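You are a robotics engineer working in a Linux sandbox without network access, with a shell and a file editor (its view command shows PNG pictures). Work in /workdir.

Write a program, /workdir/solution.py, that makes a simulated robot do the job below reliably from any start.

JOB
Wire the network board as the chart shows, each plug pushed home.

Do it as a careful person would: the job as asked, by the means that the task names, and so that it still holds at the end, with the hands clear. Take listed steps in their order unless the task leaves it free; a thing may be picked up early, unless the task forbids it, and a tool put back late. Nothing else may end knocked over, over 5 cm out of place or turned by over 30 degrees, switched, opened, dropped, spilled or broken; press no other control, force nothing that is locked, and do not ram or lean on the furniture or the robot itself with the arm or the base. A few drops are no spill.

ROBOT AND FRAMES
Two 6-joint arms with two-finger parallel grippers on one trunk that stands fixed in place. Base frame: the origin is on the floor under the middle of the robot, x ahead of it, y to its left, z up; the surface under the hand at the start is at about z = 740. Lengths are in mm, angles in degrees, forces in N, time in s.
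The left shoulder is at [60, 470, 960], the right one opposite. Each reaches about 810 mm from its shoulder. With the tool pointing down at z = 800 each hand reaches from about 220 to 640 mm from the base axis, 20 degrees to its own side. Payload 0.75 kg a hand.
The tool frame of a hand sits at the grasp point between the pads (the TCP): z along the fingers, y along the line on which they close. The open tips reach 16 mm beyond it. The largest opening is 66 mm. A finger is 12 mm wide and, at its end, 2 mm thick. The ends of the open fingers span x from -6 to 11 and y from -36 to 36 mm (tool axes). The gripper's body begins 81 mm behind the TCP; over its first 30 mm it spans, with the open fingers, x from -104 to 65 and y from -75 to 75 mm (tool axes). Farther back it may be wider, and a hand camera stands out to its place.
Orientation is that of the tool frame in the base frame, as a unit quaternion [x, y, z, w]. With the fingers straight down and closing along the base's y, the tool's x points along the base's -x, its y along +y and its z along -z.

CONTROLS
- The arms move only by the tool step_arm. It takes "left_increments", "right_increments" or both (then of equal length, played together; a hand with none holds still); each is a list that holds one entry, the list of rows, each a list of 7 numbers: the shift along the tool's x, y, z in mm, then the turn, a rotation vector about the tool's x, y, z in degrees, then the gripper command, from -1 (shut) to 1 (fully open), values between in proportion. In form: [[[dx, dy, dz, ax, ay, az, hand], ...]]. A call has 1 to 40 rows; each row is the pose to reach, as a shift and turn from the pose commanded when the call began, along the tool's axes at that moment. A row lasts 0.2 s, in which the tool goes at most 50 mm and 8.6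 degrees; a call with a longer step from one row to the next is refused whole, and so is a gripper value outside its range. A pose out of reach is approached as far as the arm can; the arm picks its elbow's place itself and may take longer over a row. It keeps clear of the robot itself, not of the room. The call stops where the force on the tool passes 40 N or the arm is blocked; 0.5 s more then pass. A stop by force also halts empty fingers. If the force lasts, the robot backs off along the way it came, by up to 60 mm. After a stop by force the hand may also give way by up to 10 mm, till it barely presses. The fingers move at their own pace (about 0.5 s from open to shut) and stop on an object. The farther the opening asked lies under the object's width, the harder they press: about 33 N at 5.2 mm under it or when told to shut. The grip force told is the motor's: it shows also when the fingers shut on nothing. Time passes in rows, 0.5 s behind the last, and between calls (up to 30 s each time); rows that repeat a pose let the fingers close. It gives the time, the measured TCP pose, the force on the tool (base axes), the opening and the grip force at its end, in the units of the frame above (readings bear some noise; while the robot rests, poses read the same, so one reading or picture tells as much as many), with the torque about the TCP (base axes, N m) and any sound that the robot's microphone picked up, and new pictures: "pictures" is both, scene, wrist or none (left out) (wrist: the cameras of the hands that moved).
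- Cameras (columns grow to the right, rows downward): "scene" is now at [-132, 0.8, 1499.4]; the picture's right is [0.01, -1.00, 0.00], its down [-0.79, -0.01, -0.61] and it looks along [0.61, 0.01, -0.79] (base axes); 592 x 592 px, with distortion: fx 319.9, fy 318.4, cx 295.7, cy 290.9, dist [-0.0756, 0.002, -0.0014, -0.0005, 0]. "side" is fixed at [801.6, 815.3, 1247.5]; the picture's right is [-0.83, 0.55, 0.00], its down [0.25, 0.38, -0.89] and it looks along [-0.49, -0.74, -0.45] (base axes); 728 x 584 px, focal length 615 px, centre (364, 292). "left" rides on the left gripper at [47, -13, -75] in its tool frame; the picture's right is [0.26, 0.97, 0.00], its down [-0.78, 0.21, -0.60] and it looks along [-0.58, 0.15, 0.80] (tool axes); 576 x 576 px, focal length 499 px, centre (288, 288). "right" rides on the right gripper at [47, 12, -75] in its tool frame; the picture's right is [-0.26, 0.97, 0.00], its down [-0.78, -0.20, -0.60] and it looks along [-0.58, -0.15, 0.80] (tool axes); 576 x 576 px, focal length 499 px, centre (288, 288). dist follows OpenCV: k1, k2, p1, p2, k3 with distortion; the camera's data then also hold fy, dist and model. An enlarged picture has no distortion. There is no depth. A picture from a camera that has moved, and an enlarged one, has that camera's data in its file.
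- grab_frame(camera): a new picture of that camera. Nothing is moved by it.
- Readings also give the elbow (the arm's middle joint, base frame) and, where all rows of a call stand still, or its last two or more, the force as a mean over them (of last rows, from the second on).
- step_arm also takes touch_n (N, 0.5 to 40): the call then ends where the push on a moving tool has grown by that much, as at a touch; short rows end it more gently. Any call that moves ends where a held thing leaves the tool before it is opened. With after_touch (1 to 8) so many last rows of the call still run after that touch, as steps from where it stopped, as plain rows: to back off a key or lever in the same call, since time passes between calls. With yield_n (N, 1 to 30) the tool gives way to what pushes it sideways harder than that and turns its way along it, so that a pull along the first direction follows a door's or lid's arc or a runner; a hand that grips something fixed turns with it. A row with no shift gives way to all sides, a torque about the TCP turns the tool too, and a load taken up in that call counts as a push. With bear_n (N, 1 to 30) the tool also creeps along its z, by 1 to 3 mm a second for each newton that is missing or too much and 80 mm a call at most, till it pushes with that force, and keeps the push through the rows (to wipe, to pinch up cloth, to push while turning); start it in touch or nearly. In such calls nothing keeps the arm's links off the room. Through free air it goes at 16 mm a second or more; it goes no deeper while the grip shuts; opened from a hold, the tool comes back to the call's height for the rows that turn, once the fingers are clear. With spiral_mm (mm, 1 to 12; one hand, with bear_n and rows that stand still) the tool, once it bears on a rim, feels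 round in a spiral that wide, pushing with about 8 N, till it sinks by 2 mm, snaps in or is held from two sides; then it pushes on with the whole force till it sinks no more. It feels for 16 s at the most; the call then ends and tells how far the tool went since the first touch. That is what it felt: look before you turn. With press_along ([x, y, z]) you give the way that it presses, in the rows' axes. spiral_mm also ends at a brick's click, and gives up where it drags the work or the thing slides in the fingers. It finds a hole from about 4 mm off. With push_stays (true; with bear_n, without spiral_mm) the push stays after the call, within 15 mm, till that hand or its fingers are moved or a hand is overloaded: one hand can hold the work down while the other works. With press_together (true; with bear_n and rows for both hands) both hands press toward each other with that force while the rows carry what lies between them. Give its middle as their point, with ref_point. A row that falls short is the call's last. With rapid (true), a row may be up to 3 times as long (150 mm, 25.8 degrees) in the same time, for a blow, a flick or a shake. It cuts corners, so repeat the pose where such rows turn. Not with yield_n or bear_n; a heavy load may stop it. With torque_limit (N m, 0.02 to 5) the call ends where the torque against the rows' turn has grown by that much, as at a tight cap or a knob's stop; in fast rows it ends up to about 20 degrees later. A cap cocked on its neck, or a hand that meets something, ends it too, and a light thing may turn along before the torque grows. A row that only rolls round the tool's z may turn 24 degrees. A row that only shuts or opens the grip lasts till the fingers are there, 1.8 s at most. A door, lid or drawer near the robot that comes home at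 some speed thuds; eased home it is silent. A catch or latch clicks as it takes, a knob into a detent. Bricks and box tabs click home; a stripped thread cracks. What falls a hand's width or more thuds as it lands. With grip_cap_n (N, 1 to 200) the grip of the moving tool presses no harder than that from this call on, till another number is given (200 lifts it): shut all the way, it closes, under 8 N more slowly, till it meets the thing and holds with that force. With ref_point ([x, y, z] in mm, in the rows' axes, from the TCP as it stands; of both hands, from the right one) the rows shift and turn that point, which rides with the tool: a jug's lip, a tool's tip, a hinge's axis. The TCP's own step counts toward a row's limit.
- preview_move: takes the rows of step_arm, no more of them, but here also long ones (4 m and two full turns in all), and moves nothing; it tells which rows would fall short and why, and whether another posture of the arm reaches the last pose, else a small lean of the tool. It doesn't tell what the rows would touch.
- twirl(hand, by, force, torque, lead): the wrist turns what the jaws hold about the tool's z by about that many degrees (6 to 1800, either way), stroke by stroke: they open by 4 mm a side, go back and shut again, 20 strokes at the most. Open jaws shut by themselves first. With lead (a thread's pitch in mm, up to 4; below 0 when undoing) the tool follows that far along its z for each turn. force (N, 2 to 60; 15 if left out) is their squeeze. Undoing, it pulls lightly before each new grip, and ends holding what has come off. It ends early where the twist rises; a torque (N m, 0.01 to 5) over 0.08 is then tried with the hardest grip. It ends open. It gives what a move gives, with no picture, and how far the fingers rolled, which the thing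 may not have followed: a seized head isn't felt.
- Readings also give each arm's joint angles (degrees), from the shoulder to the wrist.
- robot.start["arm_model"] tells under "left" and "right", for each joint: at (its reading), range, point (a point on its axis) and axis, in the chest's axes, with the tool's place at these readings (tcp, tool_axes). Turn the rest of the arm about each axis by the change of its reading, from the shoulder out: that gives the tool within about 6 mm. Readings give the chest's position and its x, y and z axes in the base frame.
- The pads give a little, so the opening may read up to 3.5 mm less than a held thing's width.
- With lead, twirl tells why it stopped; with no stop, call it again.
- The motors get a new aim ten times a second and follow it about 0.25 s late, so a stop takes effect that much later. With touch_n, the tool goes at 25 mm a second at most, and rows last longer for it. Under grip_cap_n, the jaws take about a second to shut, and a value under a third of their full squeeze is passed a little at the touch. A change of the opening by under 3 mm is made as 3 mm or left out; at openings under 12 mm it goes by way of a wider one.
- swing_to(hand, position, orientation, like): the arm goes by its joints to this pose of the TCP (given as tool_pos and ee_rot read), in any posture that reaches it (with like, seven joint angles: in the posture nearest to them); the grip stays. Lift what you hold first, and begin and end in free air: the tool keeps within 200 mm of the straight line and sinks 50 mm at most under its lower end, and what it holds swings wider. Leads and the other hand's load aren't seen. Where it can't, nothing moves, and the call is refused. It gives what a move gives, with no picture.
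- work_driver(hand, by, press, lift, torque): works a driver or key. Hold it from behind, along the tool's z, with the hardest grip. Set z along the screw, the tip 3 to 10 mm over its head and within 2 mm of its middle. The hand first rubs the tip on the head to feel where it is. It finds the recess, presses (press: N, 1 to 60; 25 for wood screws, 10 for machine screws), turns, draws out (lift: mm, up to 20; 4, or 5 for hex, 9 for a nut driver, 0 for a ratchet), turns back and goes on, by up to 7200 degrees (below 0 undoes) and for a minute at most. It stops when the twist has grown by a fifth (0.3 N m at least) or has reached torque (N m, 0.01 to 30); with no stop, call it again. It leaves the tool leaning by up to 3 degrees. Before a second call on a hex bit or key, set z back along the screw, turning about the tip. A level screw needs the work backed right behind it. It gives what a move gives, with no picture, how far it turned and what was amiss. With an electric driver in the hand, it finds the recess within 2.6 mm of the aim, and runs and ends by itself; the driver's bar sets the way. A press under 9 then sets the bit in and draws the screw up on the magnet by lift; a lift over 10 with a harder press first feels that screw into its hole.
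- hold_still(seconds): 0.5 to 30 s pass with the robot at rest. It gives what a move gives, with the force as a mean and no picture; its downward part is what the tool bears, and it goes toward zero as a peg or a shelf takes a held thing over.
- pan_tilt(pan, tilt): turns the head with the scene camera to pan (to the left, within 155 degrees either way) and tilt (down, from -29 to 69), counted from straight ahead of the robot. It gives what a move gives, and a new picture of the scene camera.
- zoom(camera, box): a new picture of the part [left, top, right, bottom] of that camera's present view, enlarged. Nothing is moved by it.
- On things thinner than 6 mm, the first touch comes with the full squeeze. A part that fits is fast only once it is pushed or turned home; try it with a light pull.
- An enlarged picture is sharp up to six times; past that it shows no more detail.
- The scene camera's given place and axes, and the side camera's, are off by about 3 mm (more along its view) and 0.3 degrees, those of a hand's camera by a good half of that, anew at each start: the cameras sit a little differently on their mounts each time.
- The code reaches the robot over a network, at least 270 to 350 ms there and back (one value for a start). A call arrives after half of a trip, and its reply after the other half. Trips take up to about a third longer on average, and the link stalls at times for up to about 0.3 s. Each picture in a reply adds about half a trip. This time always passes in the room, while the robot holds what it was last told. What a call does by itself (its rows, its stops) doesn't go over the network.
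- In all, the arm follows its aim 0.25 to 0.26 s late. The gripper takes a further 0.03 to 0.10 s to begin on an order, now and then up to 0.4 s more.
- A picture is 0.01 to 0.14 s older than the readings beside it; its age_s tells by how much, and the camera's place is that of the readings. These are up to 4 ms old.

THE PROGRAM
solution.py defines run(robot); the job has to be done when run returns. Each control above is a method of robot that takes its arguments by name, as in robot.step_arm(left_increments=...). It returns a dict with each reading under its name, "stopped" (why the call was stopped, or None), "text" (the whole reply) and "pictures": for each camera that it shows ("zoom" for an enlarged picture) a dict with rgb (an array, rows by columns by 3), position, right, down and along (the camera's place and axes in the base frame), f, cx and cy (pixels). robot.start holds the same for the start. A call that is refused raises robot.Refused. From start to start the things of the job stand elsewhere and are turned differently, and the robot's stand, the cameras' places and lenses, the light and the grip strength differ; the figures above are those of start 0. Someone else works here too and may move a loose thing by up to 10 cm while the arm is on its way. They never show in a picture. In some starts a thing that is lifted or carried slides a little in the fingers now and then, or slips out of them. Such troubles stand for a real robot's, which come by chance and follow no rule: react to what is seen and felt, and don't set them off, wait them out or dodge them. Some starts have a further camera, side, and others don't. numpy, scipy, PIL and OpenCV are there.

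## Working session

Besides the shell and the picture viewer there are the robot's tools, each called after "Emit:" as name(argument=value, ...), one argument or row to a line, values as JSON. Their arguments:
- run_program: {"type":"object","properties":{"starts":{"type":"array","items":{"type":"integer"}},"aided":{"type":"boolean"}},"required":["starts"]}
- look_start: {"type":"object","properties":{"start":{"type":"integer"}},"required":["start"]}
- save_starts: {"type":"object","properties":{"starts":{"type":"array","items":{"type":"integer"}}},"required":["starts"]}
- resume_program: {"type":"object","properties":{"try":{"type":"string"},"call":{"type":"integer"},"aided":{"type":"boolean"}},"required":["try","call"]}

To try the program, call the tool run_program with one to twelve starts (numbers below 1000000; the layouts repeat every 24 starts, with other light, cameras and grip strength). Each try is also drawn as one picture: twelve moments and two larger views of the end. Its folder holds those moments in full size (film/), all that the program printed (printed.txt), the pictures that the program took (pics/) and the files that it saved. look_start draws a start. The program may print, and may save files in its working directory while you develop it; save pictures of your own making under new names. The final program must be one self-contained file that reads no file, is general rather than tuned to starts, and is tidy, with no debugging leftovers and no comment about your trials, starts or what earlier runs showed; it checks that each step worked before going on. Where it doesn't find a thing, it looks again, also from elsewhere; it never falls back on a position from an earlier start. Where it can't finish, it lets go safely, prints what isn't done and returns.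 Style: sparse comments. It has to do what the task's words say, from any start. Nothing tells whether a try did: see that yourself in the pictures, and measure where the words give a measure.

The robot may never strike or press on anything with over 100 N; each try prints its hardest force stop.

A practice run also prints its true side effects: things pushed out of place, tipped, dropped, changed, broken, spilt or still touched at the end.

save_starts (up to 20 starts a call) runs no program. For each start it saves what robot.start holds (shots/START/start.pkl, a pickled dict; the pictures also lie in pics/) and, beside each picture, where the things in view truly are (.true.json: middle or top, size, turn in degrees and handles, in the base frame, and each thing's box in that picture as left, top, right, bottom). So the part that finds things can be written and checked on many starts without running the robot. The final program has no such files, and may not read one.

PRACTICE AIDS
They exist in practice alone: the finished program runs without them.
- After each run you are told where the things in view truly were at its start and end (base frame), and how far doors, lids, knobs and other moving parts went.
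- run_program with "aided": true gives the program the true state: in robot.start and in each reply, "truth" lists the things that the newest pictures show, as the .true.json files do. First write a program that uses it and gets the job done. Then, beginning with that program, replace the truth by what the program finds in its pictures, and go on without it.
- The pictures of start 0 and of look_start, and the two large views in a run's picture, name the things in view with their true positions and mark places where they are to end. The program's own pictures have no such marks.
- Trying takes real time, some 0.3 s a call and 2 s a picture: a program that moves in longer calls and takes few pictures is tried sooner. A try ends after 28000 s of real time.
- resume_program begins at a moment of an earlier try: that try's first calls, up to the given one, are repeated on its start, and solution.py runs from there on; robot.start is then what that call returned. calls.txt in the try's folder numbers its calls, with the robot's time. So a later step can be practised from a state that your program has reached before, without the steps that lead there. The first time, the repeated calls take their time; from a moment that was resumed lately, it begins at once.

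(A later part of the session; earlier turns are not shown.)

```bash
cd /workdir && cat src/f_survey.py
```

```text
# ---------------------------------------------------------------- looking over the table

CABLE_LENGTH = 440
MAP_CORNER, MAP_SIZE = np.array([100, -650]), (620, 1300)  # the top view has one pixel to the millimetre
MAP_POINTS = np.dstack([np.indices(MAP_SIZE).transpose(1, 2, 0) + MAP_CORNER, np.full(MAP_SIZE, TABLE_Z + 6)])
WORKING_AREA = (np.abs(MAP_POINTS[..., :2]) < (580, 550)).all(2)


def mirrored(side):
    return np.float32(side + [(x, -y) for x, y in side[::-1]])


# How the plugs look in the top view, round the middle of the body.
POWER_OUTLINE = mirrored([(20, 2.5), (13, 3), (12, 7), (-12, 7), (-13, 5.5), (-25, 3.2), (-70, 2.8)])
NETWORK_OUTLINE = mirrored([(15, 5), (12, 9.5), (-12, 9.5), (-15, 5.2), (-25, 3.5), (-70, 3.2)])


def scene_views(rig, pan, tilt):
    """Enlarged pictures of the head's camera that together show the table before the robot."""
    scene = View(rig.call("pan_tilt", pan=pan, tilt=tilt)["pictures"]["scene"])
    corners = [(x, y, z) for x, z in ((205, TABLE_Z), (670, TABLE_Z + 40)) for y in (-590, 590)]
    pixels = scene.project(corners)
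    (left, top), (right, bottom) = np.clip([pixels.min(0), pixels.max(0)], 0, len(scene.rgb) - 1).astype(int).tolist()
    side = bottom - top
    lefts = np.linspace(left, right - side, int(np.ceil((right - left) / (side - 12)))).astype(int).tolist()
    return [View(rig.call("zoom", camera="scene", box=[x, top, x + side, bottom])["pictures"]["zoom"]) for x in lefts]


def fit_board(views, edges, place):
    fit = Fit(views, lambda *_: edges, lambda x: board_pose(place + x), [30, 30, 10], None, (12, 8, 6, 4, 3, 3))
    return place + fit.x, fit.support()


def find_board(views, board, *guesses):
    """Tries the board's edges at every place and heading; gives the best (x, y, heading) and its support."""
    edges = board.only(slice(None, None, 3))
    spots = np.array([(x, y, 0) for x in range(360, 680, 7) for y in range(-200, 201, 7)])
    scores = {yaw: np.zeros(len(spots)) for yaw in range(-18, 19, 2)}
    for view in views:
        field = np.ascontiguousarray(gradients(view, 4).transpose(1, 2, 0))
        for yaw, score in scores.items():
            _, normal = edges.seen(view, inverse(view.pose) @ board_pose((510, 0, yaw)))
            (a, b), either = normal.T, edges.sign == 0
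            weights = np.stack([edges.sign * a, edges.sign * b, either * (a * a - b * b), either * 2 * a * b], 1)
            for point, weight in zip(carry(board_pose((0, 0, yaw)), edges.points), weights):
                score += sample(field, view.project(spots + point)) @ weight
    best = sorted(scores, key=lambda yaw: -scores[yaw].max())[:3]
    places = [*guesses, *(np.r_[spots[scores[yaw].argmax(), :2], yaw] for yaw in best)]
    for _ in range(2):
        place, support = max((fit_board(views, board, place) for place in places), key=lambda fit: fit[1])
        places = place + [(0, 0, 0), (-6, 0, 0), (6, 0, 0), (0, 0, 1.5), (0, 0, -1.5)]
    return place, support


def sticks_out(views, socket):
    """How unlike a plug's body the socket's mouth looks: a plug that is not home shows its nose there."""
    view = min(views, key=lambda view: norm(view.project(socket[:3, 3]) - len(view.rgb) / 2))
    square = patch((-1, 0, 1), (-1, 0, 1))
    mouth, body = (sample(view.rgb, view.project(carry(socket @ shift(x), square))) for x in (-1.5, -14))
    return norm(mouth.mean(0) - body.mean(0))


def top_view(views):
    """The table's colours, each from the view that has the spot nearest its middle, and whether any view shows it."""
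    colours, best = np.ones(MAP_POINTS.shape, np.float32), np.zeros(MAP_SIZE, np.float32)
    for view in views:
        pixels = view.project(MAP_POINTS)
        inside = sample(cv2.distanceTransform(np.uint8(view.free), cv2.DIST_L1, 3), pixels)
        if inside.any():
            rgb = sample(view.rgb, pixels)
            colours[inside > best] = rgb[inside > best] / np.percentile(rgb[inside > 0], 65, axis=0)
            best = np.maximum(best, inside)
    return colours, best > 0


def ramp(values, low, high):
    return np.clip((values - low) / (high - low), 0, 1)


def patch(xs, ys):
    return np.array([(x, y, 0) for x in xs for y in ys], float)


def on_map(layer, points):
    return sample(layer, (np.asarray(points)[..., :2] - MAP_CORNER)[..., ::-1])


def stroke(course, width):
    """A layer of the top view that marks a course."""
    pixels = np.int32(np.rint(np.asarray(course) - MAP_CORNER))[:, ::-1]
    return cv2.polylines(np.zeros(MAP_SIZE, np.float32), [np.ascontiguousarray(pixels)], False, 1, width)


def hide_blocks(view, pose, blocks):
    for block in blocks:
        corners = carry(pose, [(x, y, z) for x in block[:, 0] for y in block[:, 1] for z in block[:, 2]])
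        outline = cv2.convexHull(np.float32(view.project(np.maximum(corners, (100, -900, TABLE_Z)))))
        view.hide(outline[:, 0])


class Chart:
    """A top view of the table: how much each spot looks like a lead of each colour, and which spots are seen."""

    def __init__(self, head_views, hand_views=()):
        self.eye = head_views[0].pose[:3, 3]
        (colours, shown), (close, shown_close) = top_view(head_views), top_view(hand_views)
        taken = shown_close & (cv2.erode(np.uint8(shown), np.ones((81, 1))) == 0) & (MAP_POINTS[..., 0] < 300)
        colours[taken], shown = close[taken], shown | taken
        self.colours = colours  #D
        table = cv2.resize(cv2.medianBlur(np.uint8(np.minimum(160 * colours[::4, ::4], 255)), 25), MAP_SIZE[::-1])
        dim = np.uint8(~shown | (colours.max(2) < 0.42))
        self.seen = np.float32(shown & (cv2.dilate(cv2.erode(dim, np.ones((25, 25))), np.ones((29, 29))) == 0))
        red, green, blue = ratio = ((160 * colours + 4) / (np.float32(table) + 4)).transpose(2, 0, 1)
        scale = ratio.max(0) + 0.15
        self.layers = {"blue": ramp(np.minimum(blue - red, 2 * (blue - green)) / scale, 0.2, 0.4),
                       "yellow": ramp((np.minimum(red, green) - blue) / scale, 0.25, 0.45),
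                       "green": ramp((green - np.maximum(red, blue)) / scale, 0.08, 0.18)}
        coloured = cv2.dilate(np.max(list(self.layers.values()), 0), np.ones((3, 3)))
        self.layers["black"] = ramp(ratio.max(0), 0.65, 0.42) * ramp((red - blue) / scale, 0.25, 0.1) * (1 - coloured)
        for layer in self.layers.values():
            layer *= self.seen
        self.clutter = np.maximum(coloured, self.layers["black"] * (1 - cv2.dilate(coloured, np.ones((15, 15)))))
        self.open = cv2.erode(self.seen, np.ones((71, 71)))

    def covered(self, colour):
        """Where a lead of this colour could lie without showing."""
        others = [layer for name, layer in self.layers.items() if name not in (colour, "black")]
        return cv2.dilate(np.max(others + [1 - self.seen], 0), np.ones((3, 3)))

    def apparent(self, point):
        """Where a point above the table shows in the top view."""
        return (self.eye + (point - self.eye) * (MAP_POINTS[0, 0, 2] - self.eye[2]) / (point[2] - self.eye[2]))[:2]

    def true_pose(self, plug):
        """A network plug is found by its lit top, which shows beyond where the plug lies."""
        top = plug.middle + (0, 0, 5 * (plug.shape is NETWORK))
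        return shift(*top[:2] - self.apparent(top)) @ plug.pose

    def crossings(self, plug, colour):
        """The points of the plug's cable that a network lead of this colour crosses over."""
        course = np.linspace(plug.cable[:-1], plug.cable[1:], 8, endpoint=False).reshape(-1, 2)
        points = course[on_map(self.layers[colour] - self.layers[plug.colour], course) > 0.5]
        return points if colour != "black" and len(points) > 3 else points[:0]

    def meets(self, plug, colour):
        """Whether a lead of this colour comes close to the plug's cable."""
        return (on_map(cv2.dilate(self.layers[colour] * self.clutter, np.ones((33, 33))), plug.cable) > 0.7).sum() > 1

    def shows_cable(self, plug):
        """Whether the cable behind this plug shows, as far as it is not covered."""
        layer = cv2.dilate(np.maximum(self.layers[plug.colour], self.covered(plug.colour)), np.ones((11, 11)))
        behind = [self.apparent(carry(plug.pose, (-back, 0, -2))) for back in range(32, 52, 3)]
        return on_map(layer, behind).mean() > 0.5

    def crowding(self, pose, inner):
        """How much lies where fingers would come down, on each side of a thing that reaches out to inner."""
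        sides = np.outer((1, -1), np.arange(inner, inner + 9, 2))
        return np.array([on_map(self.clutter, carry(pose, patch(range(-9, 10, 3), side))).mean() for side in sides])


class Plug:
    """One end of a lead: loose on the table, or seated in a socket. `cable` is its cable's course in the top view;
    `trust` grows with each survey that finds it with the same mate."""

    def __init__(self, colour, pose, likeness=1.0, socket=None):
        self.colour, self.pose, self.likeness, self.socket = colour, pose, likeness, socket
        self.shape = POWER if colour == "black" else NETWORK
        self.cable, self.trust = np.zeros((0, 2)), 20

    @property
    def middle(self):
        return carry(self.pose, (-self.shape.body / 2, 0, 0))

    @property
    def yaw(self):
        return heading(self.pose[:3, 0])

    def length_to(self, points):
        """How much of its cable lies before the first of these points."""
        return Trace.STEP * cKDTree(self.cable).query(points)[1].min() if len(points) and len(self.cable) else np.inf

    def matches(self, other):
        if self.socket is not None and self.socket == other.socket:
            return True
        return norm(self.middle - other.middle) < 10 and abs(wrap(self.yaw - other.yaw)) < 25


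def find_plugs(chart, colour, refuted):
    """What looks like a loose plug of this colour and has not proved to be none, likeliest first."""
    shape, outline = (POWER, POWER_OUTLINE) if colour == "black" else (NETWORK, NETWORK_OUTLINE)
    filled = cv2.morphologyEx(chart.layers[colour], cv2.MORPH_CLOSE, np.ones((3, 3)))
    spots = np.argwhere((cv2.blur(filled, (11, 11)) > 0.68) & WORKING_AREA) + MAP_CORNER
    maybe = np.maximum(filled, 0.4 * chart.covered(colour))
    points = patch(range(-46, 33, 2), range(-16, 17, 2))
    depth = np.array([cv2.pointPolygonTest(outline, point[:2].tolist(), True) for point in points])
    points, depth = points[depth > -8], depth[depth > -8]
    weights = np.clip(depth / 2, -0.6, 1) / np.clip(depth / 2, 0, 1).sum()
    yaws = np.arange(0, 360, 5)
    lopsided = weights[:, None] * (1 + 0.6 * np.outer(np.sign(points[:, 1]) * (depth < 0), (1, -1)))  # for a neighbour
    scores = np.array([(on_map(maybe, spots[:, None] + carry(turn(z=yaw), points)[:, :2]) @ lopsided).max(1)
                       for yaw in yaws])
    for plug in refuted:
        scores[np.ix_(abs(wrap(yaws - plug.yaw)) < 40, norm(spots - plug.middle[:2]) < 10)] = 0
    plugs = []
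    while scores.size and scores.max() > 0.42:
        way, spot = np.unravel_index(scores.argmax(), scores.shape)
        pose = shift(*spots[spot], TABLE_Z + shape.height / 2) @ turn(z=yaws[way]) @ shift(shape.body / 2)
        runs_on = max(on_map(filled, carry(pose @ turn(z=yaw), patch(range(12, 40, 2), [side]))).mean()
                      for yaw in range(-30, 31, 6) for side in (-3, 0, 3))
        plugs.append(Plug(colour, pose, scores.max() - 0.25 * runs_on ** 2))
        scores[:, cKDTree(carry(pose, patch(range(-36, -3, 4), [0]))[:, :2]).query(spots)[0] < 9] = 0
    return sorted((plug for plug in plugs if plug.likeness > 0.35), key=lambda plug: -plug.likeness)


class Trace:
    """A beam search along everything that may be the cable behind a plug, favouring smooth courses."""
    STEP = 8

    def __init__(self, chart, plug, ridge, length=1.2 * CABLE_LENGTH):
        self.start, self.yaw = self.origin(chart, plug), plug.yaw
        states = np.array([[*self.start, plug.yaw + 180, 0, 0, 0]])  # x, y, heading, bend, cost, parent
        self.steps = [states]
        for _ in range(int(length / self.STEP)):
            parent = np.arange(len(states)).repeat(9)
            x, y, yaw, bent, cost, _ = states[parent].T
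            bend = 0.7 * bent + np.tile([-26, -15, -8, -3, 0, 3, 8, 15, 26], len(states))
            step = self.STEP * np.stack([np.cos(np.radians(yaw + bend)), np.sin(np.radians(yaw + bend))], 1)
            at = np.stack([x, y], 1) + step
            astray = 2 - on_map(ridge, at) - on_map(ridge, at - step / 2)
            cost += 1.5 * astray + (bend / 45) ** 2 + ((bend - bent) / 20) ** 2
            states = np.c_[at, yaw + bend, bend, cost, parent][np.argsort(cost)]
            hidden = on_map(chart.seen, states) < 0.5
            states = np.r_[self.thin(states[~hidden], (2.5, 2.5, 8))[:400], self.thin(states[hidden], (9, 9, 25))[:700]]
            self.steps.append(states)

    @staticmethod
    def origin(chart, plug):
        return chart.apparent(carry(plug.pose, (-plug.shape.tail, 0, 0)))

    @staticmethod
    def thin(states, cell):
        return states[np.sort(np.unique(np.rint(states[:, :3] / cell) @ (1e6, 1e3, 1), return_index=True)[1])]

    def best(self, ending):
        """The cost and course of the best cable of about the right length; ending(states) rates where it ends."""
        costs = [states[:, 4] + ending(states) + ((count * self.STEP - CABLE_LENGTH) / 18) ** 2
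                 for count, states in enumerate(self.steps)]
        last = int(np.argmin([cost.min() for cost in costs]))
        index, course = costs[last].argmin(), []
        for states in self.steps[last::-1]:
            course.append(states[index, :2])
            index = int(states[index, 5])
        return costs[last].min(), np.array(course[::-1])

    def arrival(self, states):
        return (norm(states[:, :2] - self.start) / 6) ** 2 + (wrap(states[:, 2] - self.yaw) / 25) ** 2


def shared_steps(course, other):
    """For how many steps two courses run together, beyond what a crossing accounts for."""
    between = np.r_[other, (other[1:] + other[:-1]) / 2]
    return max(0, (cKDTree(between).query(course)[0] < 3.5).sum() - 3) if len(course) and len(other) else 0


def best_choice(options, count, needed):
    """The cheapest set of at most count options (cost, plugs, course) that share no plug and hold the needed ones."""
    best = 1e3 * len(needed), []
    for index, option in enumerate(options if count else []):
        cost, plugs, course = option
        rest = [(dear + (2 if len(plugs + others) == 4 else 0.5) * shared_steps(course, way), others, way)
                for dear, others, way in options[index + 1:] if count > 1 and not set(others) & set(plugs)]
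        more, chosen = best_choice(rest, count - 1, needed - set(plugs))
        if cost + more < best[0]:
            best = cost + more, [option] + chosen
    return best


def recall(plugs, earlier):
    """The earlier lead of each plug that has stayed in its place."""
    return {plug: lead for plug in plugs for lead in earlier if any(map(plug.matches, lead))}


def rate_leads(chart, plugs, ridge, earlier):
    """Every plug alone and every pair as (cost, plugs, course); pairs that were found earlier resist being parted."""
    traces, known = {plug: Trace(chart, plug, ridge) for plug in plugs}, recall(plugs, earlier)
    bond = Counter({plug: known[plug][0].trust for plug, mate in permutations(known, 2) if known[plug] is known[mate]})
    for index, plug in enumerate(plugs):
        untraced = 66 if plug.shape is POWER else 45
        in_the_open = chart.open * (30 - 25 * cv2.dilate(chart.covered(plug.colour), np.ones((31, 31))))
        cost, plug.cable = traces[plug].best(partial(on_map, in_the_open))
        yield np.clip(cost, 12, 30) - 60 * plug.likeness + bond[plug] / 2, [plug], plug.cable
        for other in [other for other in plugs[index + 1:] if other.socket is None]:
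            cost, course = traces[plug].best(traces[other].arrival)
            along, beside, _ = carry(inverse(plug.pose), other.pose[:3, 3])
            twins = abs(along) < 10 and abs(beside) < 52 and abs(wrap(plug.yaw - other.yaw)) < 18
            memory = max(bond[plug], bond[other])
            if plug in known and other in known:
                memory = -8 if known[plug] is known[other] else max(25, memory)
            merit = 60 * (plug.likeness + other.likeness) + (6 if earlier else 15) * twins
            yield min(cost, untraced) - merit + memory, [plug, other], course if cost < untraced else course[:0]


def find_leads(chart, colour, count, finished, seated, earlier, refuted):
    """Up to count unfinished leads of a colour, each as its one or two known plugs, a seated one first.
    The finished leads, then the clearest, claim their cable before the others are traced."""
    out_of_sight = ndimage.distance_transform_edt(1 - chart.seen) * np.where(MAP_POINTS[..., 0] < 300, 1, 4)
    unseen = (0.88 - 0.25 * chart.seen) * chart.covered(colour) * ramp(out_of_sight, 200, 30)
    ridge = np.float32(np.maximum(ramp(cv2.GaussianBlur(chart.layers[colour], (0, 0), 1.5), 0, 0.85), unseen))
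    ends = seated + [plug for lead in finished for plug in lead]
    for plug in ends:
        ridge -= 4 * stroke([chart.apparent(plug.middle)] * 2, 26)
    loose = [plug for plug in find_plugs(chart, colour, refuted)
             if all(norm(plug.middle[:2] - Trace.origin(chart, end)) > 16 for end in ends)]
    plugs, leads = seated + loose[:2 * count + 2], []

    def claim(course):
        ridge[...] *= 1 - 0.45 * stroke(course, 6) * chart.seen
        for plug in plugs:
            if plug.likeness < 0.65 and (norm(course - plug.middle[:2]) < 8).any():
                plug.likeness -= 0.25

    for one, other in finished:
        claim(Trace(chart, one, ridge).best(Trace(chart, other, ridge, 0).arrival)[1])
    while len(leads) < count:
        options = [option for option in rate_leads(chart, plugs, ridge, earlier) if option[0] < 0]
        options.sort(key=lambda option: option[0])
        _, chosen = best_choice(options, count - len(leads), set(seated) & set(plugs))
        if not chosen:
            break
        _, lead, course = chosen[0]
        lead[0].cost = _ + 60 * sum(p.likeness for p in lead)  #D
        plugs = [plug for plug in plugs if plug not in lead]
        leads.append(lead)
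        known = list(recall(lead, earlier).values())
        if len(known) == 2 and known[0] is known[1]:
            lead[0].trust = min(known[0][0].trust + 10, 70)
        if len(course):
            lead[-1].cable, lead[0].cable = course[::-1], course
            claim(course)
    return leads
```

```bash
cd /workdir && cat src/c_arm.py src/d_plan.py
```

```text
# ---------------------------------------------------------------- the arms

JOINTS = [0, 1, 3, 4, 5, 6]
WRIST = shift(z=-200)
PLAY = np.array([0.28, 0.5, 0.3, 0.1, 0.1, 0.08])  # degrees by which friction makes each joint trail
GIVE = np.array([0.78, 0.25, 0.215, 1.1, 0.5, 1.0])  # degrees per newton metre
STRAIGHT = 12  # a wrist bent by fewer degrees may leave this zone turned either way
OFFSET_SPREAD = np.array([1.2, 0.8, 0.9, 3.5, 1.8, 2.5])


class Setback(Exception):
    """A step did not work; it may be tried again."""


class Snag(Setback):
    """A lead that is being carried has caught on something."""


class Missing(Setback):
    """A closer look shows no plug where one was expected."""


def aim(yaw, pitch):
    """The hand pointing down, then leaning forward by pitch toward the heading yaw."""
    return turn(z=yaw) @ turn(y=180 - pitch)


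class Arm:
    """One arm. Poses are where the hand truly is: the readings corrected by the rig's joint offsets."""

    def __init__(self, rig, side):
        self.rig, self.side = rig, side
        self.outward = 1 if side == "left" else -1
        self.slot = slice(0, 6) if side == "left" else slice(6, 12)
        model = rig.now["arm_model"][side]
        self.chest = rigid(np.array(rig.now["chest axes"]).T, rig.now["chest position"])
        self.zero, self.limits, self.points, self.axes = (
            np.array(model[key], float)[JOINTS] for key in ("at", "range", "point", "axis"))
        self.tip = rigid(Rotation.from_matrix(np.array(model["tool_axes"]).T).as_matrix(), model["tcp"])
        self.shoulder = carry(self.chest, self.points[0])
        self.command, self.lead, self.grip = self.reading, np.zeros(6), 1.0
        self.load = self.taken_at = self.left_at = None
        self.mount = inverse(self.reading) @ View(rig.now["pictures"][side]).pose

    def read(self, name):
        return np.array(self.rig.now[f"{self.side}_{name}"], float)

    @property
    def reading(self):
        return rigid(Rotation.from_quat(self.read("ee_rot")).as_matrix(), self.read("tool_pos"))

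    @property
    def holding(self):
        return self.grip == -1 and 0.1 < self.read("opening") < 21

    @property
    def other(self):
        return self.rig.right if self.side == "left" else self.rig.left

    @property
    def offsets(self):
        return self.rig.state[self.slot]

    @property
    def joints(self):
        return self.solve(self.reading, self.read("joint angles")[JOINTS]) + self.offsets

    @property
    def pose(self):
        return self.chain(self.joints)[0]

    def chain(self, joints):
        """The tool's pose, and each joint's axis and a point on it."""
        pose, axes, points = self.chest, [], []
        for axis, point, angle in zip(self.axes, self.points, joints - self.zero):
            axes.append(pose[:3, :3] @ axis)
            points.append(carry(pose, point))
            spin = cv2.Rodrigues(axis * np.radians(angle))[0]
            pose = pose @ rigid(spin, point - spin @ point)
        return pose @ self.tip, np.array(axes), np.array(points)

    def radial(self, pose):
        """The level line from the shoulder to the wrist."""
        return ((pose @ WRIST)[:3, 3] - self.shoulder) * (1, 1, 0)

    def spare(self, pose):
        """About how much farther the arm could reach."""
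        return 590 - norm((pose @ WRIST)[..., :3, 3] - self.shoulder)

    def solve(self, pose, joints):
        """The joint angles nearest to the given ones that reach the pose, as far as it can be reached."""
        joints = np.array(joints, float)
        for _ in range(25):
            now, axes, points = self.chain(joints)
            wrist = (now @ WRIST)[:3, 3]
            miss = np.r_[(pose @ WRIST)[:3, 3] - wrist, 5 * untwist(pose @ inverse(now))[3:]]
            if norm(miss) < 0.05:
                break
            slope = np.vstack([np.radians(np.cross(axes, wrist - points)).T, 5 * axes.T])
            step = np.linalg.solve(slope.T @ slope + 0.01 * np.eye(6), slope.T @ miss).reshape(2, 3)
            joints += (step / np.maximum(1, norm(step) / 40)[:, None]).ravel()
            joints[2] = np.clip(joints[2], 20, 175)
        return joints

    def posture(self, pose):
        """The joint angles for a pose, with the wrist turned the easier way; None if out of reach."""
        joints = self.solve(pose, (30, 10, 110, 0, 50, 30))
        ways = [wrap(joints), wrap(joints * (1, 1, 1, 1, -1, 1) + (0, 0, 0, 180, 0, 180))]
        ways = [way for way in ways if (way > self.limits[:, 0] + 6).all() and (way < self.limits[:, 1] - 6).all()]
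        if not ways or joints[1] < -30 or norm(untwist(inverse(pose) @ self.chain(joints)[0])) > 1:
            return None
        return min(ways, key=lambda way: abs(way[3]) + 0.3 * abs(way[5]))

    def path(self, start, goal, pace):
        """Joint angles, row by row, that ease the tool along a line, bent outward where the arm would fold up."""
        ends = [self.chain(joints)[0] for joints in (start, goal)]
        here, there = (pose[:3, 3] for pose in ends)
        least = min(330, *(norm(self.radial(pose)) for pose in ends))
        count = int(np.ceil(1.6 * max(norm(there - here) / pace, norm(goal - start) / 8, 0.1)))
        rows = []
        for share in (1 - np.cos(np.linspace(0, np.pi, count + 1)[1:])) / 2:
            joints = start + share * (goal - start)
            for _ in range(4):
                pose, axes, points = self.chain(joints)
                slope = np.radians(np.cross(axes, pose[:3, 3] - points))[:3]
                miss = here + share * (there - here) - pose[:3, 3]
                radial = self.radial(shift(*miss) @ pose)
                miss += unit(radial) * max(0, least - norm(radial))
                joints[:3] += np.linalg.solve(slope @ slope.T + 0.3 * np.eye(3), slope @ miss)
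            rows.append(joints)
        return rows

    def send(self, commands, look=False, rest=0, **options):
        """Plays commanded poses, then rests for so many rows; gives the hand camera's view if asked."""
        self.rig.play({self: commands + ([self.command] + commands)[-1:] * rest}, look, **options)
        return self.view(self.rig.now["pictures"][self.side]) if look else None

    def swing(self, joints):
        """A short move by the joints; tells whether the robot found a way."""
        pose = self.chain(joints - self.offsets)[0]
        try:
            self.rig.call("swing_to", hand=self.side, position=pose[:3, 3].tolist(),
                          orientation=Rotation.from_matrix(pose[:3, :3]).as_quat().tolist(),
                          like=np.insert(joints - self.offsets, 2, 0).tolist())
        except Setback:
            return False
        self.command = pose
        self.rig.check()
        return True

    def follow(self, path, afresh=False, **options):
        """Moves along joint angles, leading each joint by its play in the way that it is going."""
        last = self.joints
        bias = self.solve(self.command, last - self.offsets) + self.offsets - last - self.lead
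        commands = []
        for row, joints in enumerate(path):
            self.lead, last = np.clip(self.lead + 5 * (joints - last), -PLAY, PLAY), joints
            kept = 1 - (row + 1) / len(path) if afresh else 1
            commands.append(self.chain(joints - self.offsets + self.lead + kept * bias)[0])
        return self.send(commands, **options)

    def haul(self, path, **options):
        """Follows a long path; if a lead may hang on the hand, it goes piece by piece and stops when held back.
        After each snag it pulls a little harder, as long as the board stays in its place."""
        first, strain = 0, -10
        for row, joints in enumerate(path[:-1] if self.holding or self.left_at is not None else []):
            if norm((self.chain(joints)[0] - self.pose)[:3, 3]) > (26 if strain < -5 else 10):
                self.follow(path[first:row + 1], afresh=True)
                first = row + 1
                force, lag = self.read("force"), norm((self.command - self.reading)[:2, 3])
                pull, weight = (24, 6.5) if self.holding else (21, 7.5)
                strain = max(norm(force) + 1.2 * lag - pull, 3 * (-force[2] - weight))
                if strain > 2 * self.rig.snags:
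                    log('snag', (self.command - self.reading)[:3, 3], self.read('force'), self.pose[:3, 3])  #D
                    self.rig.snags = min(self.rig.snags + 1, 3)
                    self.follow(path[row::-1][:5], afresh=True)
                    raise Snag("the lead has caught on something")
        return self.follow(path[first:], afresh=True, **options)

    def glide(self, pose, pace=8.0, **options):
        """A short move that keeps the arm's posture."""
        start = self.joints
        return self.follow(self.path(start, self.solve(pose, start), pace), **options)

    def travel(self, *poses, **options):
        """A long move through free air, by way of these poses; it swings across the straight wrist."""
        path = [self.joints]
        for pose in poses:
            goal = self.posture(pose)
            if goal is None:
                raise Setback(f"the {self.side} arm cannot reach {pose[:3, 3].round()}")
            path += self.path(path[-1], goal, 14 if self.holding else 40)
        rows, across = [], []
        for last, joints in zip(path, path[1:]):
            (across if abs(last[4]) < STRAIGHT else rows).append(joints)
            if across and (abs(joints[4]) >= STRAIGHT or joints is path[-1]):
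                self.haul(rows)
                rows, across = [] if self.swing(joints) else across, []
        return self.haul(rows, **options)

    def draw(self, pose, **options):
        """A short move that stops if a lead holds the hand back."""
        start = self.joints
        return self.haul(self.path(start, self.solve(pose, start), 14), **options)

    def rise(self, height):
        self.draw(shift(z=height) @ self.pose)

        if self.holding:
            self.left_at = self.pose
        self.load = None
        self.grip = float(np.clip(opening / 33 - 1, -1, 1))

    def jaws(self, opening, rest=3, **options):
        self.set_grip(opening)
        return self.send([], rest=rest, **options)

    def view(self, picture):
        view, pose = View(picture), self.pose
        view.pose = pose @ self.mount
        hide_fingers(view, pose, self.read("opening"))
        return view

    def find_mount(self):
        """Finds from the fingers' outline where the camera sits on the hand."""
        view = View(self.rig.now["pictures"][self.side])
        view.pose, edges = np.eye(4), finger_edges(self.read("opening"))
        field, in_camera = gradients(view, 2), inverse(self.mount)
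        rough = search(view, field, edges, in_camera, [0], range(-6, 7, 2), 40)
        start = np.r_[carry(in_camera, FINGER[1]) - carry(rough, FINGER[1]), 0, 0, 0]
        fit = Fit([view], lambda *_: edges, lambda x: inverse(twist(x)) @ in_camera,
                  [1.6] * 3 + [0.17] * 3, start, (12, 8, 6, 4, 3, 2))
        if fit.support() > 0.7:
            self.mount = inverse(fit.pose)
        return fit.support() > 0.7


class Rig:
    """The robot, with a Kalman filter over both arms' joint offsets and the board's place and heading."""

    def __init__(self, robot):
        self.robot, self.now, self.filled = robot, robot.start, []
        self.snaps = self.pops = self.snags = 0
        self.state = np.zeros(15)
        self.cover = np.diag(np.r_[OFFSET_SPREAD, OFFSET_SPREAD, 6, 6, 0.5] ** 2)
        self.arms = self.left, self.right = Arm(self, "left"), Arm(self, "right")

    def call(self, control, **arguments):
        try:
            reply = getattr(self.robot, control)(**arguments)
        except self.robot.Refused as refusal:
            raise Setback(f"{control} was refused: {refusal}") from refusal
        if "left_tool_pos" in reply:
            self.now = reply
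        heard = " ".join(line for line in reply["text"].splitlines() if line.startswith("heard"))
        self.snaps += "snap" in heard
        self.pops += "pop" in heard
        return reply

    def play(self, commands, look=False, **options):
        """Plays the commanded poses of one arm or both, split into as many rows and calls as the robot asks."""
        rows = [[arm.command for arm in commands]]
        for poses in zip(*commands.values()):
            moves = [(last, untwist(inverse(last) @ pose)) for last, pose in zip(rows[-1], poses)]
            count = 1 + int(max(max(norm(step[:3]) / 45, norm(step[3:]) / 8) for _, step in moves))
            rows += [[last @ twist(step * (k + 1) / count) for last, step in moves] for k in range(count)]
        for first in range(1, len(rows), 40):
            batch = dict(zip(commands, zip(*rows[first:first + 40])))
            for arm, poses in batch.items():
                options[f"{arm.side}_increments"] = [[[*untwist(inverse(arm.command) @ pose).tolist(), arm.grip]
                                                      for pose in poses]]
            self.call("step_arm", pictures="wrist" if look and first + 40 >= len(rows) else "none", **options)
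            for arm, poses in batch.items():
                arm.command = poses[-1]
            self.check()

    def check(self):
        """After a stop, both arms are commanded to where they stand."""
        if self.now["stopped"] or "out of reach" in self.now["text"]:
            for arm in self.arms:
                arm.command = arm.reading
            raise Setback(self.now["stopped"] or "a pose was out of reach")

    @property
    def board(self):
        return board_pose(self.state[12:])

    @property
    def edges(self):
        """The board's edges, less the sockets that plugs cover."""
        return BOARD.only(~np.isin(BOARD.part, self.filled))

    def sight_board(self, arm, view, reach=0):
        """Fits the board in a hand's picture, searching within reach (pixels), and learns from a sound fit."""
        readings, edges = arm.joints - arm.offsets, self.edges

        def in_camera(change):
            state = self.state + change[:15]
            hand = arm.chain(readings + state[arm.slot])[0] @ twist(change[15:])
            return inverse(hand @ arm.mount) @ board_pose(state[12:])

        expected = in_camera(np.zeros(21))
        slope = np.stack([untwist(in_camera(0.01 * e) @ inverse(expected)) / 0.01 for e in np.eye(21)], 1)
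        drift = np.r_[np.zeros(12), 0.2, 0.2, 0.03, 0.3, 0.3, 0.3, 0.2, 0.2, 0.2]
        drift[arm.slot] = 0.06 * OFFSET_SPREAD
        cover = np.pad(self.cover, (0, 6)) + np.diag(drift ** 2)
        root = np.linalg.cholesky(slope @ cover @ slope.T)
        starts = [expected]
        if reach:
            field, doubt = gradients(view, 2), np.linspace(-reach, reach, 11)
            rough = search(view, field, edges, expected, 0.1 * doubt, 0.18 * doubt[1::2], reach)
            starts.append(search(view, field, edges, rough, (-1, 0, 1), (-4, 0, 4), 14))
        fit = max((Fit([view], lambda *_: edges, lambda x: view.pose @ twist(root @ x) @ expected, np.ones(6),
                       np.linalg.solve(root, untwist(rough @ inverse(expected))), (10, 8, 6, 4, 3, 2), noise=1.5)
                   for rough in starts), key=Fit.support)
        if fit.support() > 0.45:
            gain = np.linalg.solve(root, slope @ cover).T
            self.state = self.state + (gain @ fit.x)[:15]
            self.cover = (cover - gain @ (np.eye(6) - np.linalg.inv(fit.certainty + np.eye(6))) @ gain.T)[:15, :15]
            fit.pose = arm.pose @ arm.mount @ inverse(view.pose) @ fit.pose
        return fit


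# ---------------------------------------------------------------- choosing grips

PICK_OPENING = 28
PAD_GIVE = 1.25  # the opening reads this much less than the width of what is held
PUSH_PITCHES = (30, 35, 40, 45, 25)
REGRIP_PITCHES = (30, 20, 10, 40)
TOW_PITCHES = (30, 40, 20, 10, 0, -15, -30)
FINGERTIP = shift(8, 0, 16)
PLATE = np.array([[(-500, -900, 790), (180, 900, 829)]])
BASKET = np.array([[(5, 350, -50), (300, 700, 80)]])
BOARD_BLOCKS = np.array([[(-1, -335, -50), (139, 335, 14)], [(105, 24, -50), (139, 204, 150)]]
                        + [[(0, right, -50), (depth, left, height)] for left, right, height, depth, *_ in BOXES])
PLUG_BLOCKS = np.array([[(-48, y - 9, -50), (0, y + 9, 41)] for y in SOCKET_Y])


def hand_points(opening):
    fingers = [(x, side * (opening / 2 + thick), z) for side in (1, -1) for z, thick, span in (
        (16, 2, (-2, 9)), (2, 8, (-7, 12)), (-12, 15, (-13, 15)), (-28, 22, (-21, 20)),
        (-45, 29, (-31, 0, 31)), (-60, 29, (-31, 0, 31))) for x in span]
    rail = [(x, y, z) for x in (-25, 28) for y in np.linspace(-76, 76, 9) for z in (-74, -100)]
    cameras = [(x, y, z) for y in (-25, 0, 25)
               for x, z in ((61, -78), (50, -72), (-118, -115), (-108, -96), (-75, -110), (-75, -140))]
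    wrist = [(x, y, z) for x in (-30, 25) for y in (-30, 30) for z in (-130, -165, -200, -235)]
    return np.array(fingers + rail + cameras + wrist)


def gap_to(blocks, points):
    outside = np.maximum(blocks[:, 0] - points[:, None], points[:, None] - blocks[:, 1])
    return (norm(np.maximum(outside, 0)) + np.minimum(outside.max(-1), 0)).min()


def clearance(tool, opening, rig, plugs=True):
    """How far the hand stays from the board and its plugs, from what stands beside it and from the robot's plate."""
    points = carry(tool, hand_points(opening))
    above_leads = points[hand_points(opening)[:, 2] < -50, 2].min() - TABLE_Z - 15
    blocks = np.r_[BOARD_BLOCKS, BASKET, PLUG_BLOCKS[rig.filled if plugs else []]]
    return min(above_leads, gap_to(PLATE, points), gap_to(blocks, carry(inverse(rig.board), points)))


def hands_apart(tool, other):
    return cKDTree(carry(tool, hand_points(15))).query(carry(other, hand_points(15)))[0].min()


def level(pose, shape):
    """A plug's pose without its tilt and roll, the middle of its body kept in place."""
    return shift(*carry(pose, (-shape.body / 2, 0, 0))) @ turn(z=heading(pose[:3, 0])) @ shift(shape.body / 2)


def hold(shape, pitch, lean=0, depth=None):
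    """The tool in the plug's frame; with no depth given, the fingertips go as deep as the table lets them."""
    if depth is None:
        tilt = np.radians(pitch)
        depth = (5.4 - abs(lean) / 10 - 5.3 * abs(np.sin(tilt))) / np.cos(tilt)
    return shift(-shape.body / 2 - 1) @ turn(x=lean) @ aim(0, pitch) @ shift(-3, 0, depth - 16)


def can_reach(arm, *tools):
    return all(arm.spare(tool) > -30 and arm.posture(tool) is not None for tool in tools)


def push_pose(arm, board, socket):
    """The plug's pose in the socket; a round one goes in rolled toward the shoulder if the arm is short of reach."""
    pose = socket_pose(board, socket)
    short = 25 - arm.spare(pose @ shift(30) @ hold(POWER, 30))
    return pose if socket in NETWORK_SOCKETS else pose @ turn(x=-arm.outward * np.clip(short / 2.2, 0, 26))


def push_pitches(arm, shape, socket):
    """The pitches of the hand with which this arm can push a plug into the socket."""
    tools = {pitch: socket @ shift(30) @ hold(shape, pitch) for pitch in PUSH_PITCHES}
    return [pitch for pitch, tool in tools.items() if can_reach(arm, tool) and arm.posture(tool)[2] > 32]


def grips(arm, shape, pose, pitches):
    """The ways (cost, pitch, lean) in which this arm can take a plug off the table, best first."""
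    found, pose = [], level(pose, shape)
    for rank, pitch in enumerate(pitches):
        for lean in (0, 8, -8, 16, -16, 24, -24):
            tool = pose @ hold(shape, pitch, lean)
            gap = clearance(tool, PICK_OPENING, arm.rig)
            if gap > 2 and can_reach(arm, tool, pose @ turn(x=lean) @ shift(-20, 0, 40) @ hold(shape, pitch)):
                _, _, elbow, _, wrist, _ = arm.posture(tool)
                cost = rank + abs(lean) / 4 + max(0, 10 - gap) + max(0, 15 - abs(wrist)) / 2 + max(0, 45 - elbow) / 2
                found.append((cost, pitch, lean))
                if gap > 10:
                    break
    return sorted(found)


def brace_pose(arm, socket, pusher):
    """Where this arm's fingertips press on a box, as near to the socket as the pushing hand allows."""
    spots = [(45, y, height) for left, right, height, *_ in BOXES for y in np.arange(right + 22, left - 21, 10)]
    for spot in sorted(spots, key=lambda spot: abs(spot[1] - SOCKET_Y[socket])):
        point = carry(arm.rig.board, spot)
        yaw = heading(point - arm.shoulder)
        for pitch in (20, 30, 40):
            tool = shift(*point) @ aim(yaw, pitch) @ inverse(FINGERTIP)
            if ((spot[1] - SOCKET_Y[socket]) * arm.outward > 100 and can_reach(arm, tool)
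                    and (arm.posture(tool)[[2, 4]] > (40, 15)).all() and hands_apart(tool, pusher) > 45
                    and clearance(shift(z=20) @ tool, 0, arm.rig) > 15):
                return tool
    return None


def find_pushers(rig, socket):
    """The arms that can push a plug into this socket while the other holds the board, with their pitches."""
    shape, pushers = NETWORK if socket in NETWORK_SOCKETS else POWER, {}
    for arm in sorted(rig.arms, key=lambda arm: norm(socket_pose(rig.board, socket)[:3, 3] - arm.shoulder)):
        target = push_pose(arm, rig.board, socket)
        pitches = push_pitches(arm, shape, target)
        if pitches and brace_pose(arm.other, socket, target @ hold(shape, pitches[0])) is not None:
            pushers[arm] = pitches
    return pushers
```

```bash
cd /workdir && grep -n "=====\|SETBACK\|trying" runs/035_start252/printed.txt | cut -c1-200 | tail -60; cat tmp/q2.py; cat tmp/rp.py; cat mkres.sh mkfinal.sh
```

```text
1:trying again: a pose was out of reach
2:trying again: the plug does not lie as it was seen
3:trying again: the fingers do not hold the plug's body
4:trying again: the plug does not lie as it was seen
5:trying again: the cable offers no free place to grip
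6:trying again: the lead has caught on something
7:trying again: the cable offers no free place to grip
8:trying again: the cable offers no free place to grip
9:trying again: the cable offers no free place to grip
10:trying again: the cable offers no free place to grip
11:trying again: the cable offers no free place to grip
12:trying again: the cable offers no free place to grip
13:trying again: the cable offers no free place to grip
14:trying again: the cable offers no free place to grip
15:trying again: the cable offers no free place to grip
import sys; sys.path.insert(0,'tmp')
from rp import *
def chart_at(R,n):
    L=loadrun('runs/'+R); d=[d for k,t,d in pickle.load(open('runs/%s/notes.pkl'%R,'rb')) if t=='job' and k==n][0]
    k=max(c for c in L if c<=n and L[c][1]=='pan_tilt'); V=[]
    while L.get(k+1,[0,0])[1]=='zoom': k+=1; V.append(View(load(L[k][3]['pictures']['zoom']['file'])))
    board=board_pose(d['state'][12:])
    for v in V:
        v.pose=shift(*d['state'][12:14]-d['place'][:2])@v.pose
        for pose,blocks in ((shift(5),PLATE),(board,BOARD_BLOCKS),(board@shift(25),BASKET)): hide_blocks(v,pose,blocks)
    return Chart(V),board,d,L
if __name__=='__main__':
  for n in (950,961,1018,1029,1091):
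    C,b,d,L=chart_at('035_start252',n); print(n,[('%d,%d,%d %.2f'%(*p.middle[:2],p.yaw,p.likeness)) for p in find_plugs(C,'black',[])])
  cv2.imwrite('tmp/m.png',cv2.resize(np.hstack([np.uint8(np.clip(C.colours*170,0,255))[150:400,250:620][::-1,::-1,::-1],np.uint8(255*np.dstack([C.layers['black'],C.covered('black')*.4,0*C.seen]))[150:400,250:620][::-1,::-1]]),None,fx=2.2,fy=2.2))
"""rp.py RUN... : replay the black pairing over a run's surveys"""
import sys,re; sys.path.insert(0,'dev')
from lib import *
def replay(R,a=0,b=9999,verbose=True):
    L=loadrun('runs/'+R); notes=[(n,d) for n,t,d in pickle.load(open('runs/%s/notes.pkl'%R,'rb')) if t=='job']
    lines=open('runs/%s/log.txt'%R).read().split('\n'); earlier=[]; out=[]
    for i,(n,d) in enumerate(notes):
        if not a<=n<=b: continue
        k=max(c for c in L if c<=n and L[c][1]=='pan_tilt'); V=[]
        while L.get(k+1,[0,0])[1]=='zoom': k+=1; V.append(View(load(L[k][3]['pictures']['zoom']['file'])))
        board=board_pose(d['state'][12:])
        for v in V:
            v.pose=shift(*d['state'][12:14]-d['place'][:2])@v.pose
            for pose,blocks in ((shift(5),PLATE),(board,BOARD_BLOCKS),(board@shift(25),BASKET)): hide_blocks(v,pose,blocks)
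        C=Chart(V); nxt=notes[i+1][0] if i+1<len(notes) else 9999
        part=[l for l in lines if re.match(r'\[\d+ ',l) and n<=int(l[1:].split()[0])<nxt]
        old=[l for l in part if ' survey ' in l][0]; sock=eval(re.search(r'survey (\[.*?\])',old).group(1))
        wires=[[Plug('black',socket_pose(board,s),socket=s) for s in w[1:] if s in sock] for w in WIRES if w[0]=='black']
        fin,beg=[e for e in wires if len(e)==2],[e[0] for e in wires if len(e)==1]
        if len(fin)==3: break
        leads=find_leads(C,'black',3-len(fin),fin,beg,earlier,[])
        f=lambda l:' '.join('%d,%d'%(*p.middle[:2],) if p.socket is None else '#%d'%p.socket for p in l)
        was=[[('#'+t[1:]) if t[0]=='#' else np.array(t.split(',')[:2],float) for t in x.split()[2:]] for x in old.split('] ',3)[-1].split(' | ') if x.strip().startswith('bla')]
        same=lambda p,t:(t=='#%s'%p.socket) if isinstance(t,str) else norm(p.middle[:2]-t)<12
        diff=[l for l in leads if not any(len(w)==len(l) and all(any(same(p,t) for t in w) for p in l) for w in was)]
        if verbose or diff: print(R[-3:],n,'DIFF' if diff else '',' | '.join('c%d t%d %s'%(l[0].cost,l[0].trust,f(l)) for l in leads),('\n      was '+old[old.index('bla'):]) if diff else '',flush=True)
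        earlier=leads
        st=[l for l in part if '=====' in l]
        m=st and re.search(r'===== (\d+) (plug in|tow|pull).*?\[\s*(-?\d+)\.\s+(-?\d+)\.',st[0])
        if m and not any('SETBACK' in l for l in part):
            for p in [p for l in leads for p in l if p.socket is None and norm(p.pose[:2,3]-np.array(m.groups()[2:],float))<8]:
                if m.group(2)=='plug in': p.pose=socket_pose(board,int(m.group(1)))
                else:
                    r=np.array([l for l in part if 'rest at' in l][0].split('[')[-1][:-1].split(),float); p.pose=shift(*r[:3])@turn(z=r[3])
if __name__=='__main__':
    v=sys.argv[1]=='-v'
    for R in sys.argv[1+v:]: replay(R,verbose=v)
#!/bin/bash
# mkres.sh RUN CALL : solution.py that resumes the job at that survey
cd /workdir; python - "$@" <<'P'
import sys,pickle
d=[d for n,t,d in pickle.load(open('runs/%s/notes.pkl'%sys.argv[1],'rb')) if t=='job' and n==int(sys.argv[2])][0]
open('tmp/resdata.py','w').write('\nRES = %r\n'%pickle.dumps(d))
P
./build.sh tmp/resdata.py dev/res.py "${@:3}"
#!/bin/bash
cd /workdir; cat src/*.py | grep -v '#D$' > solution.py; python -c "import solution"
```

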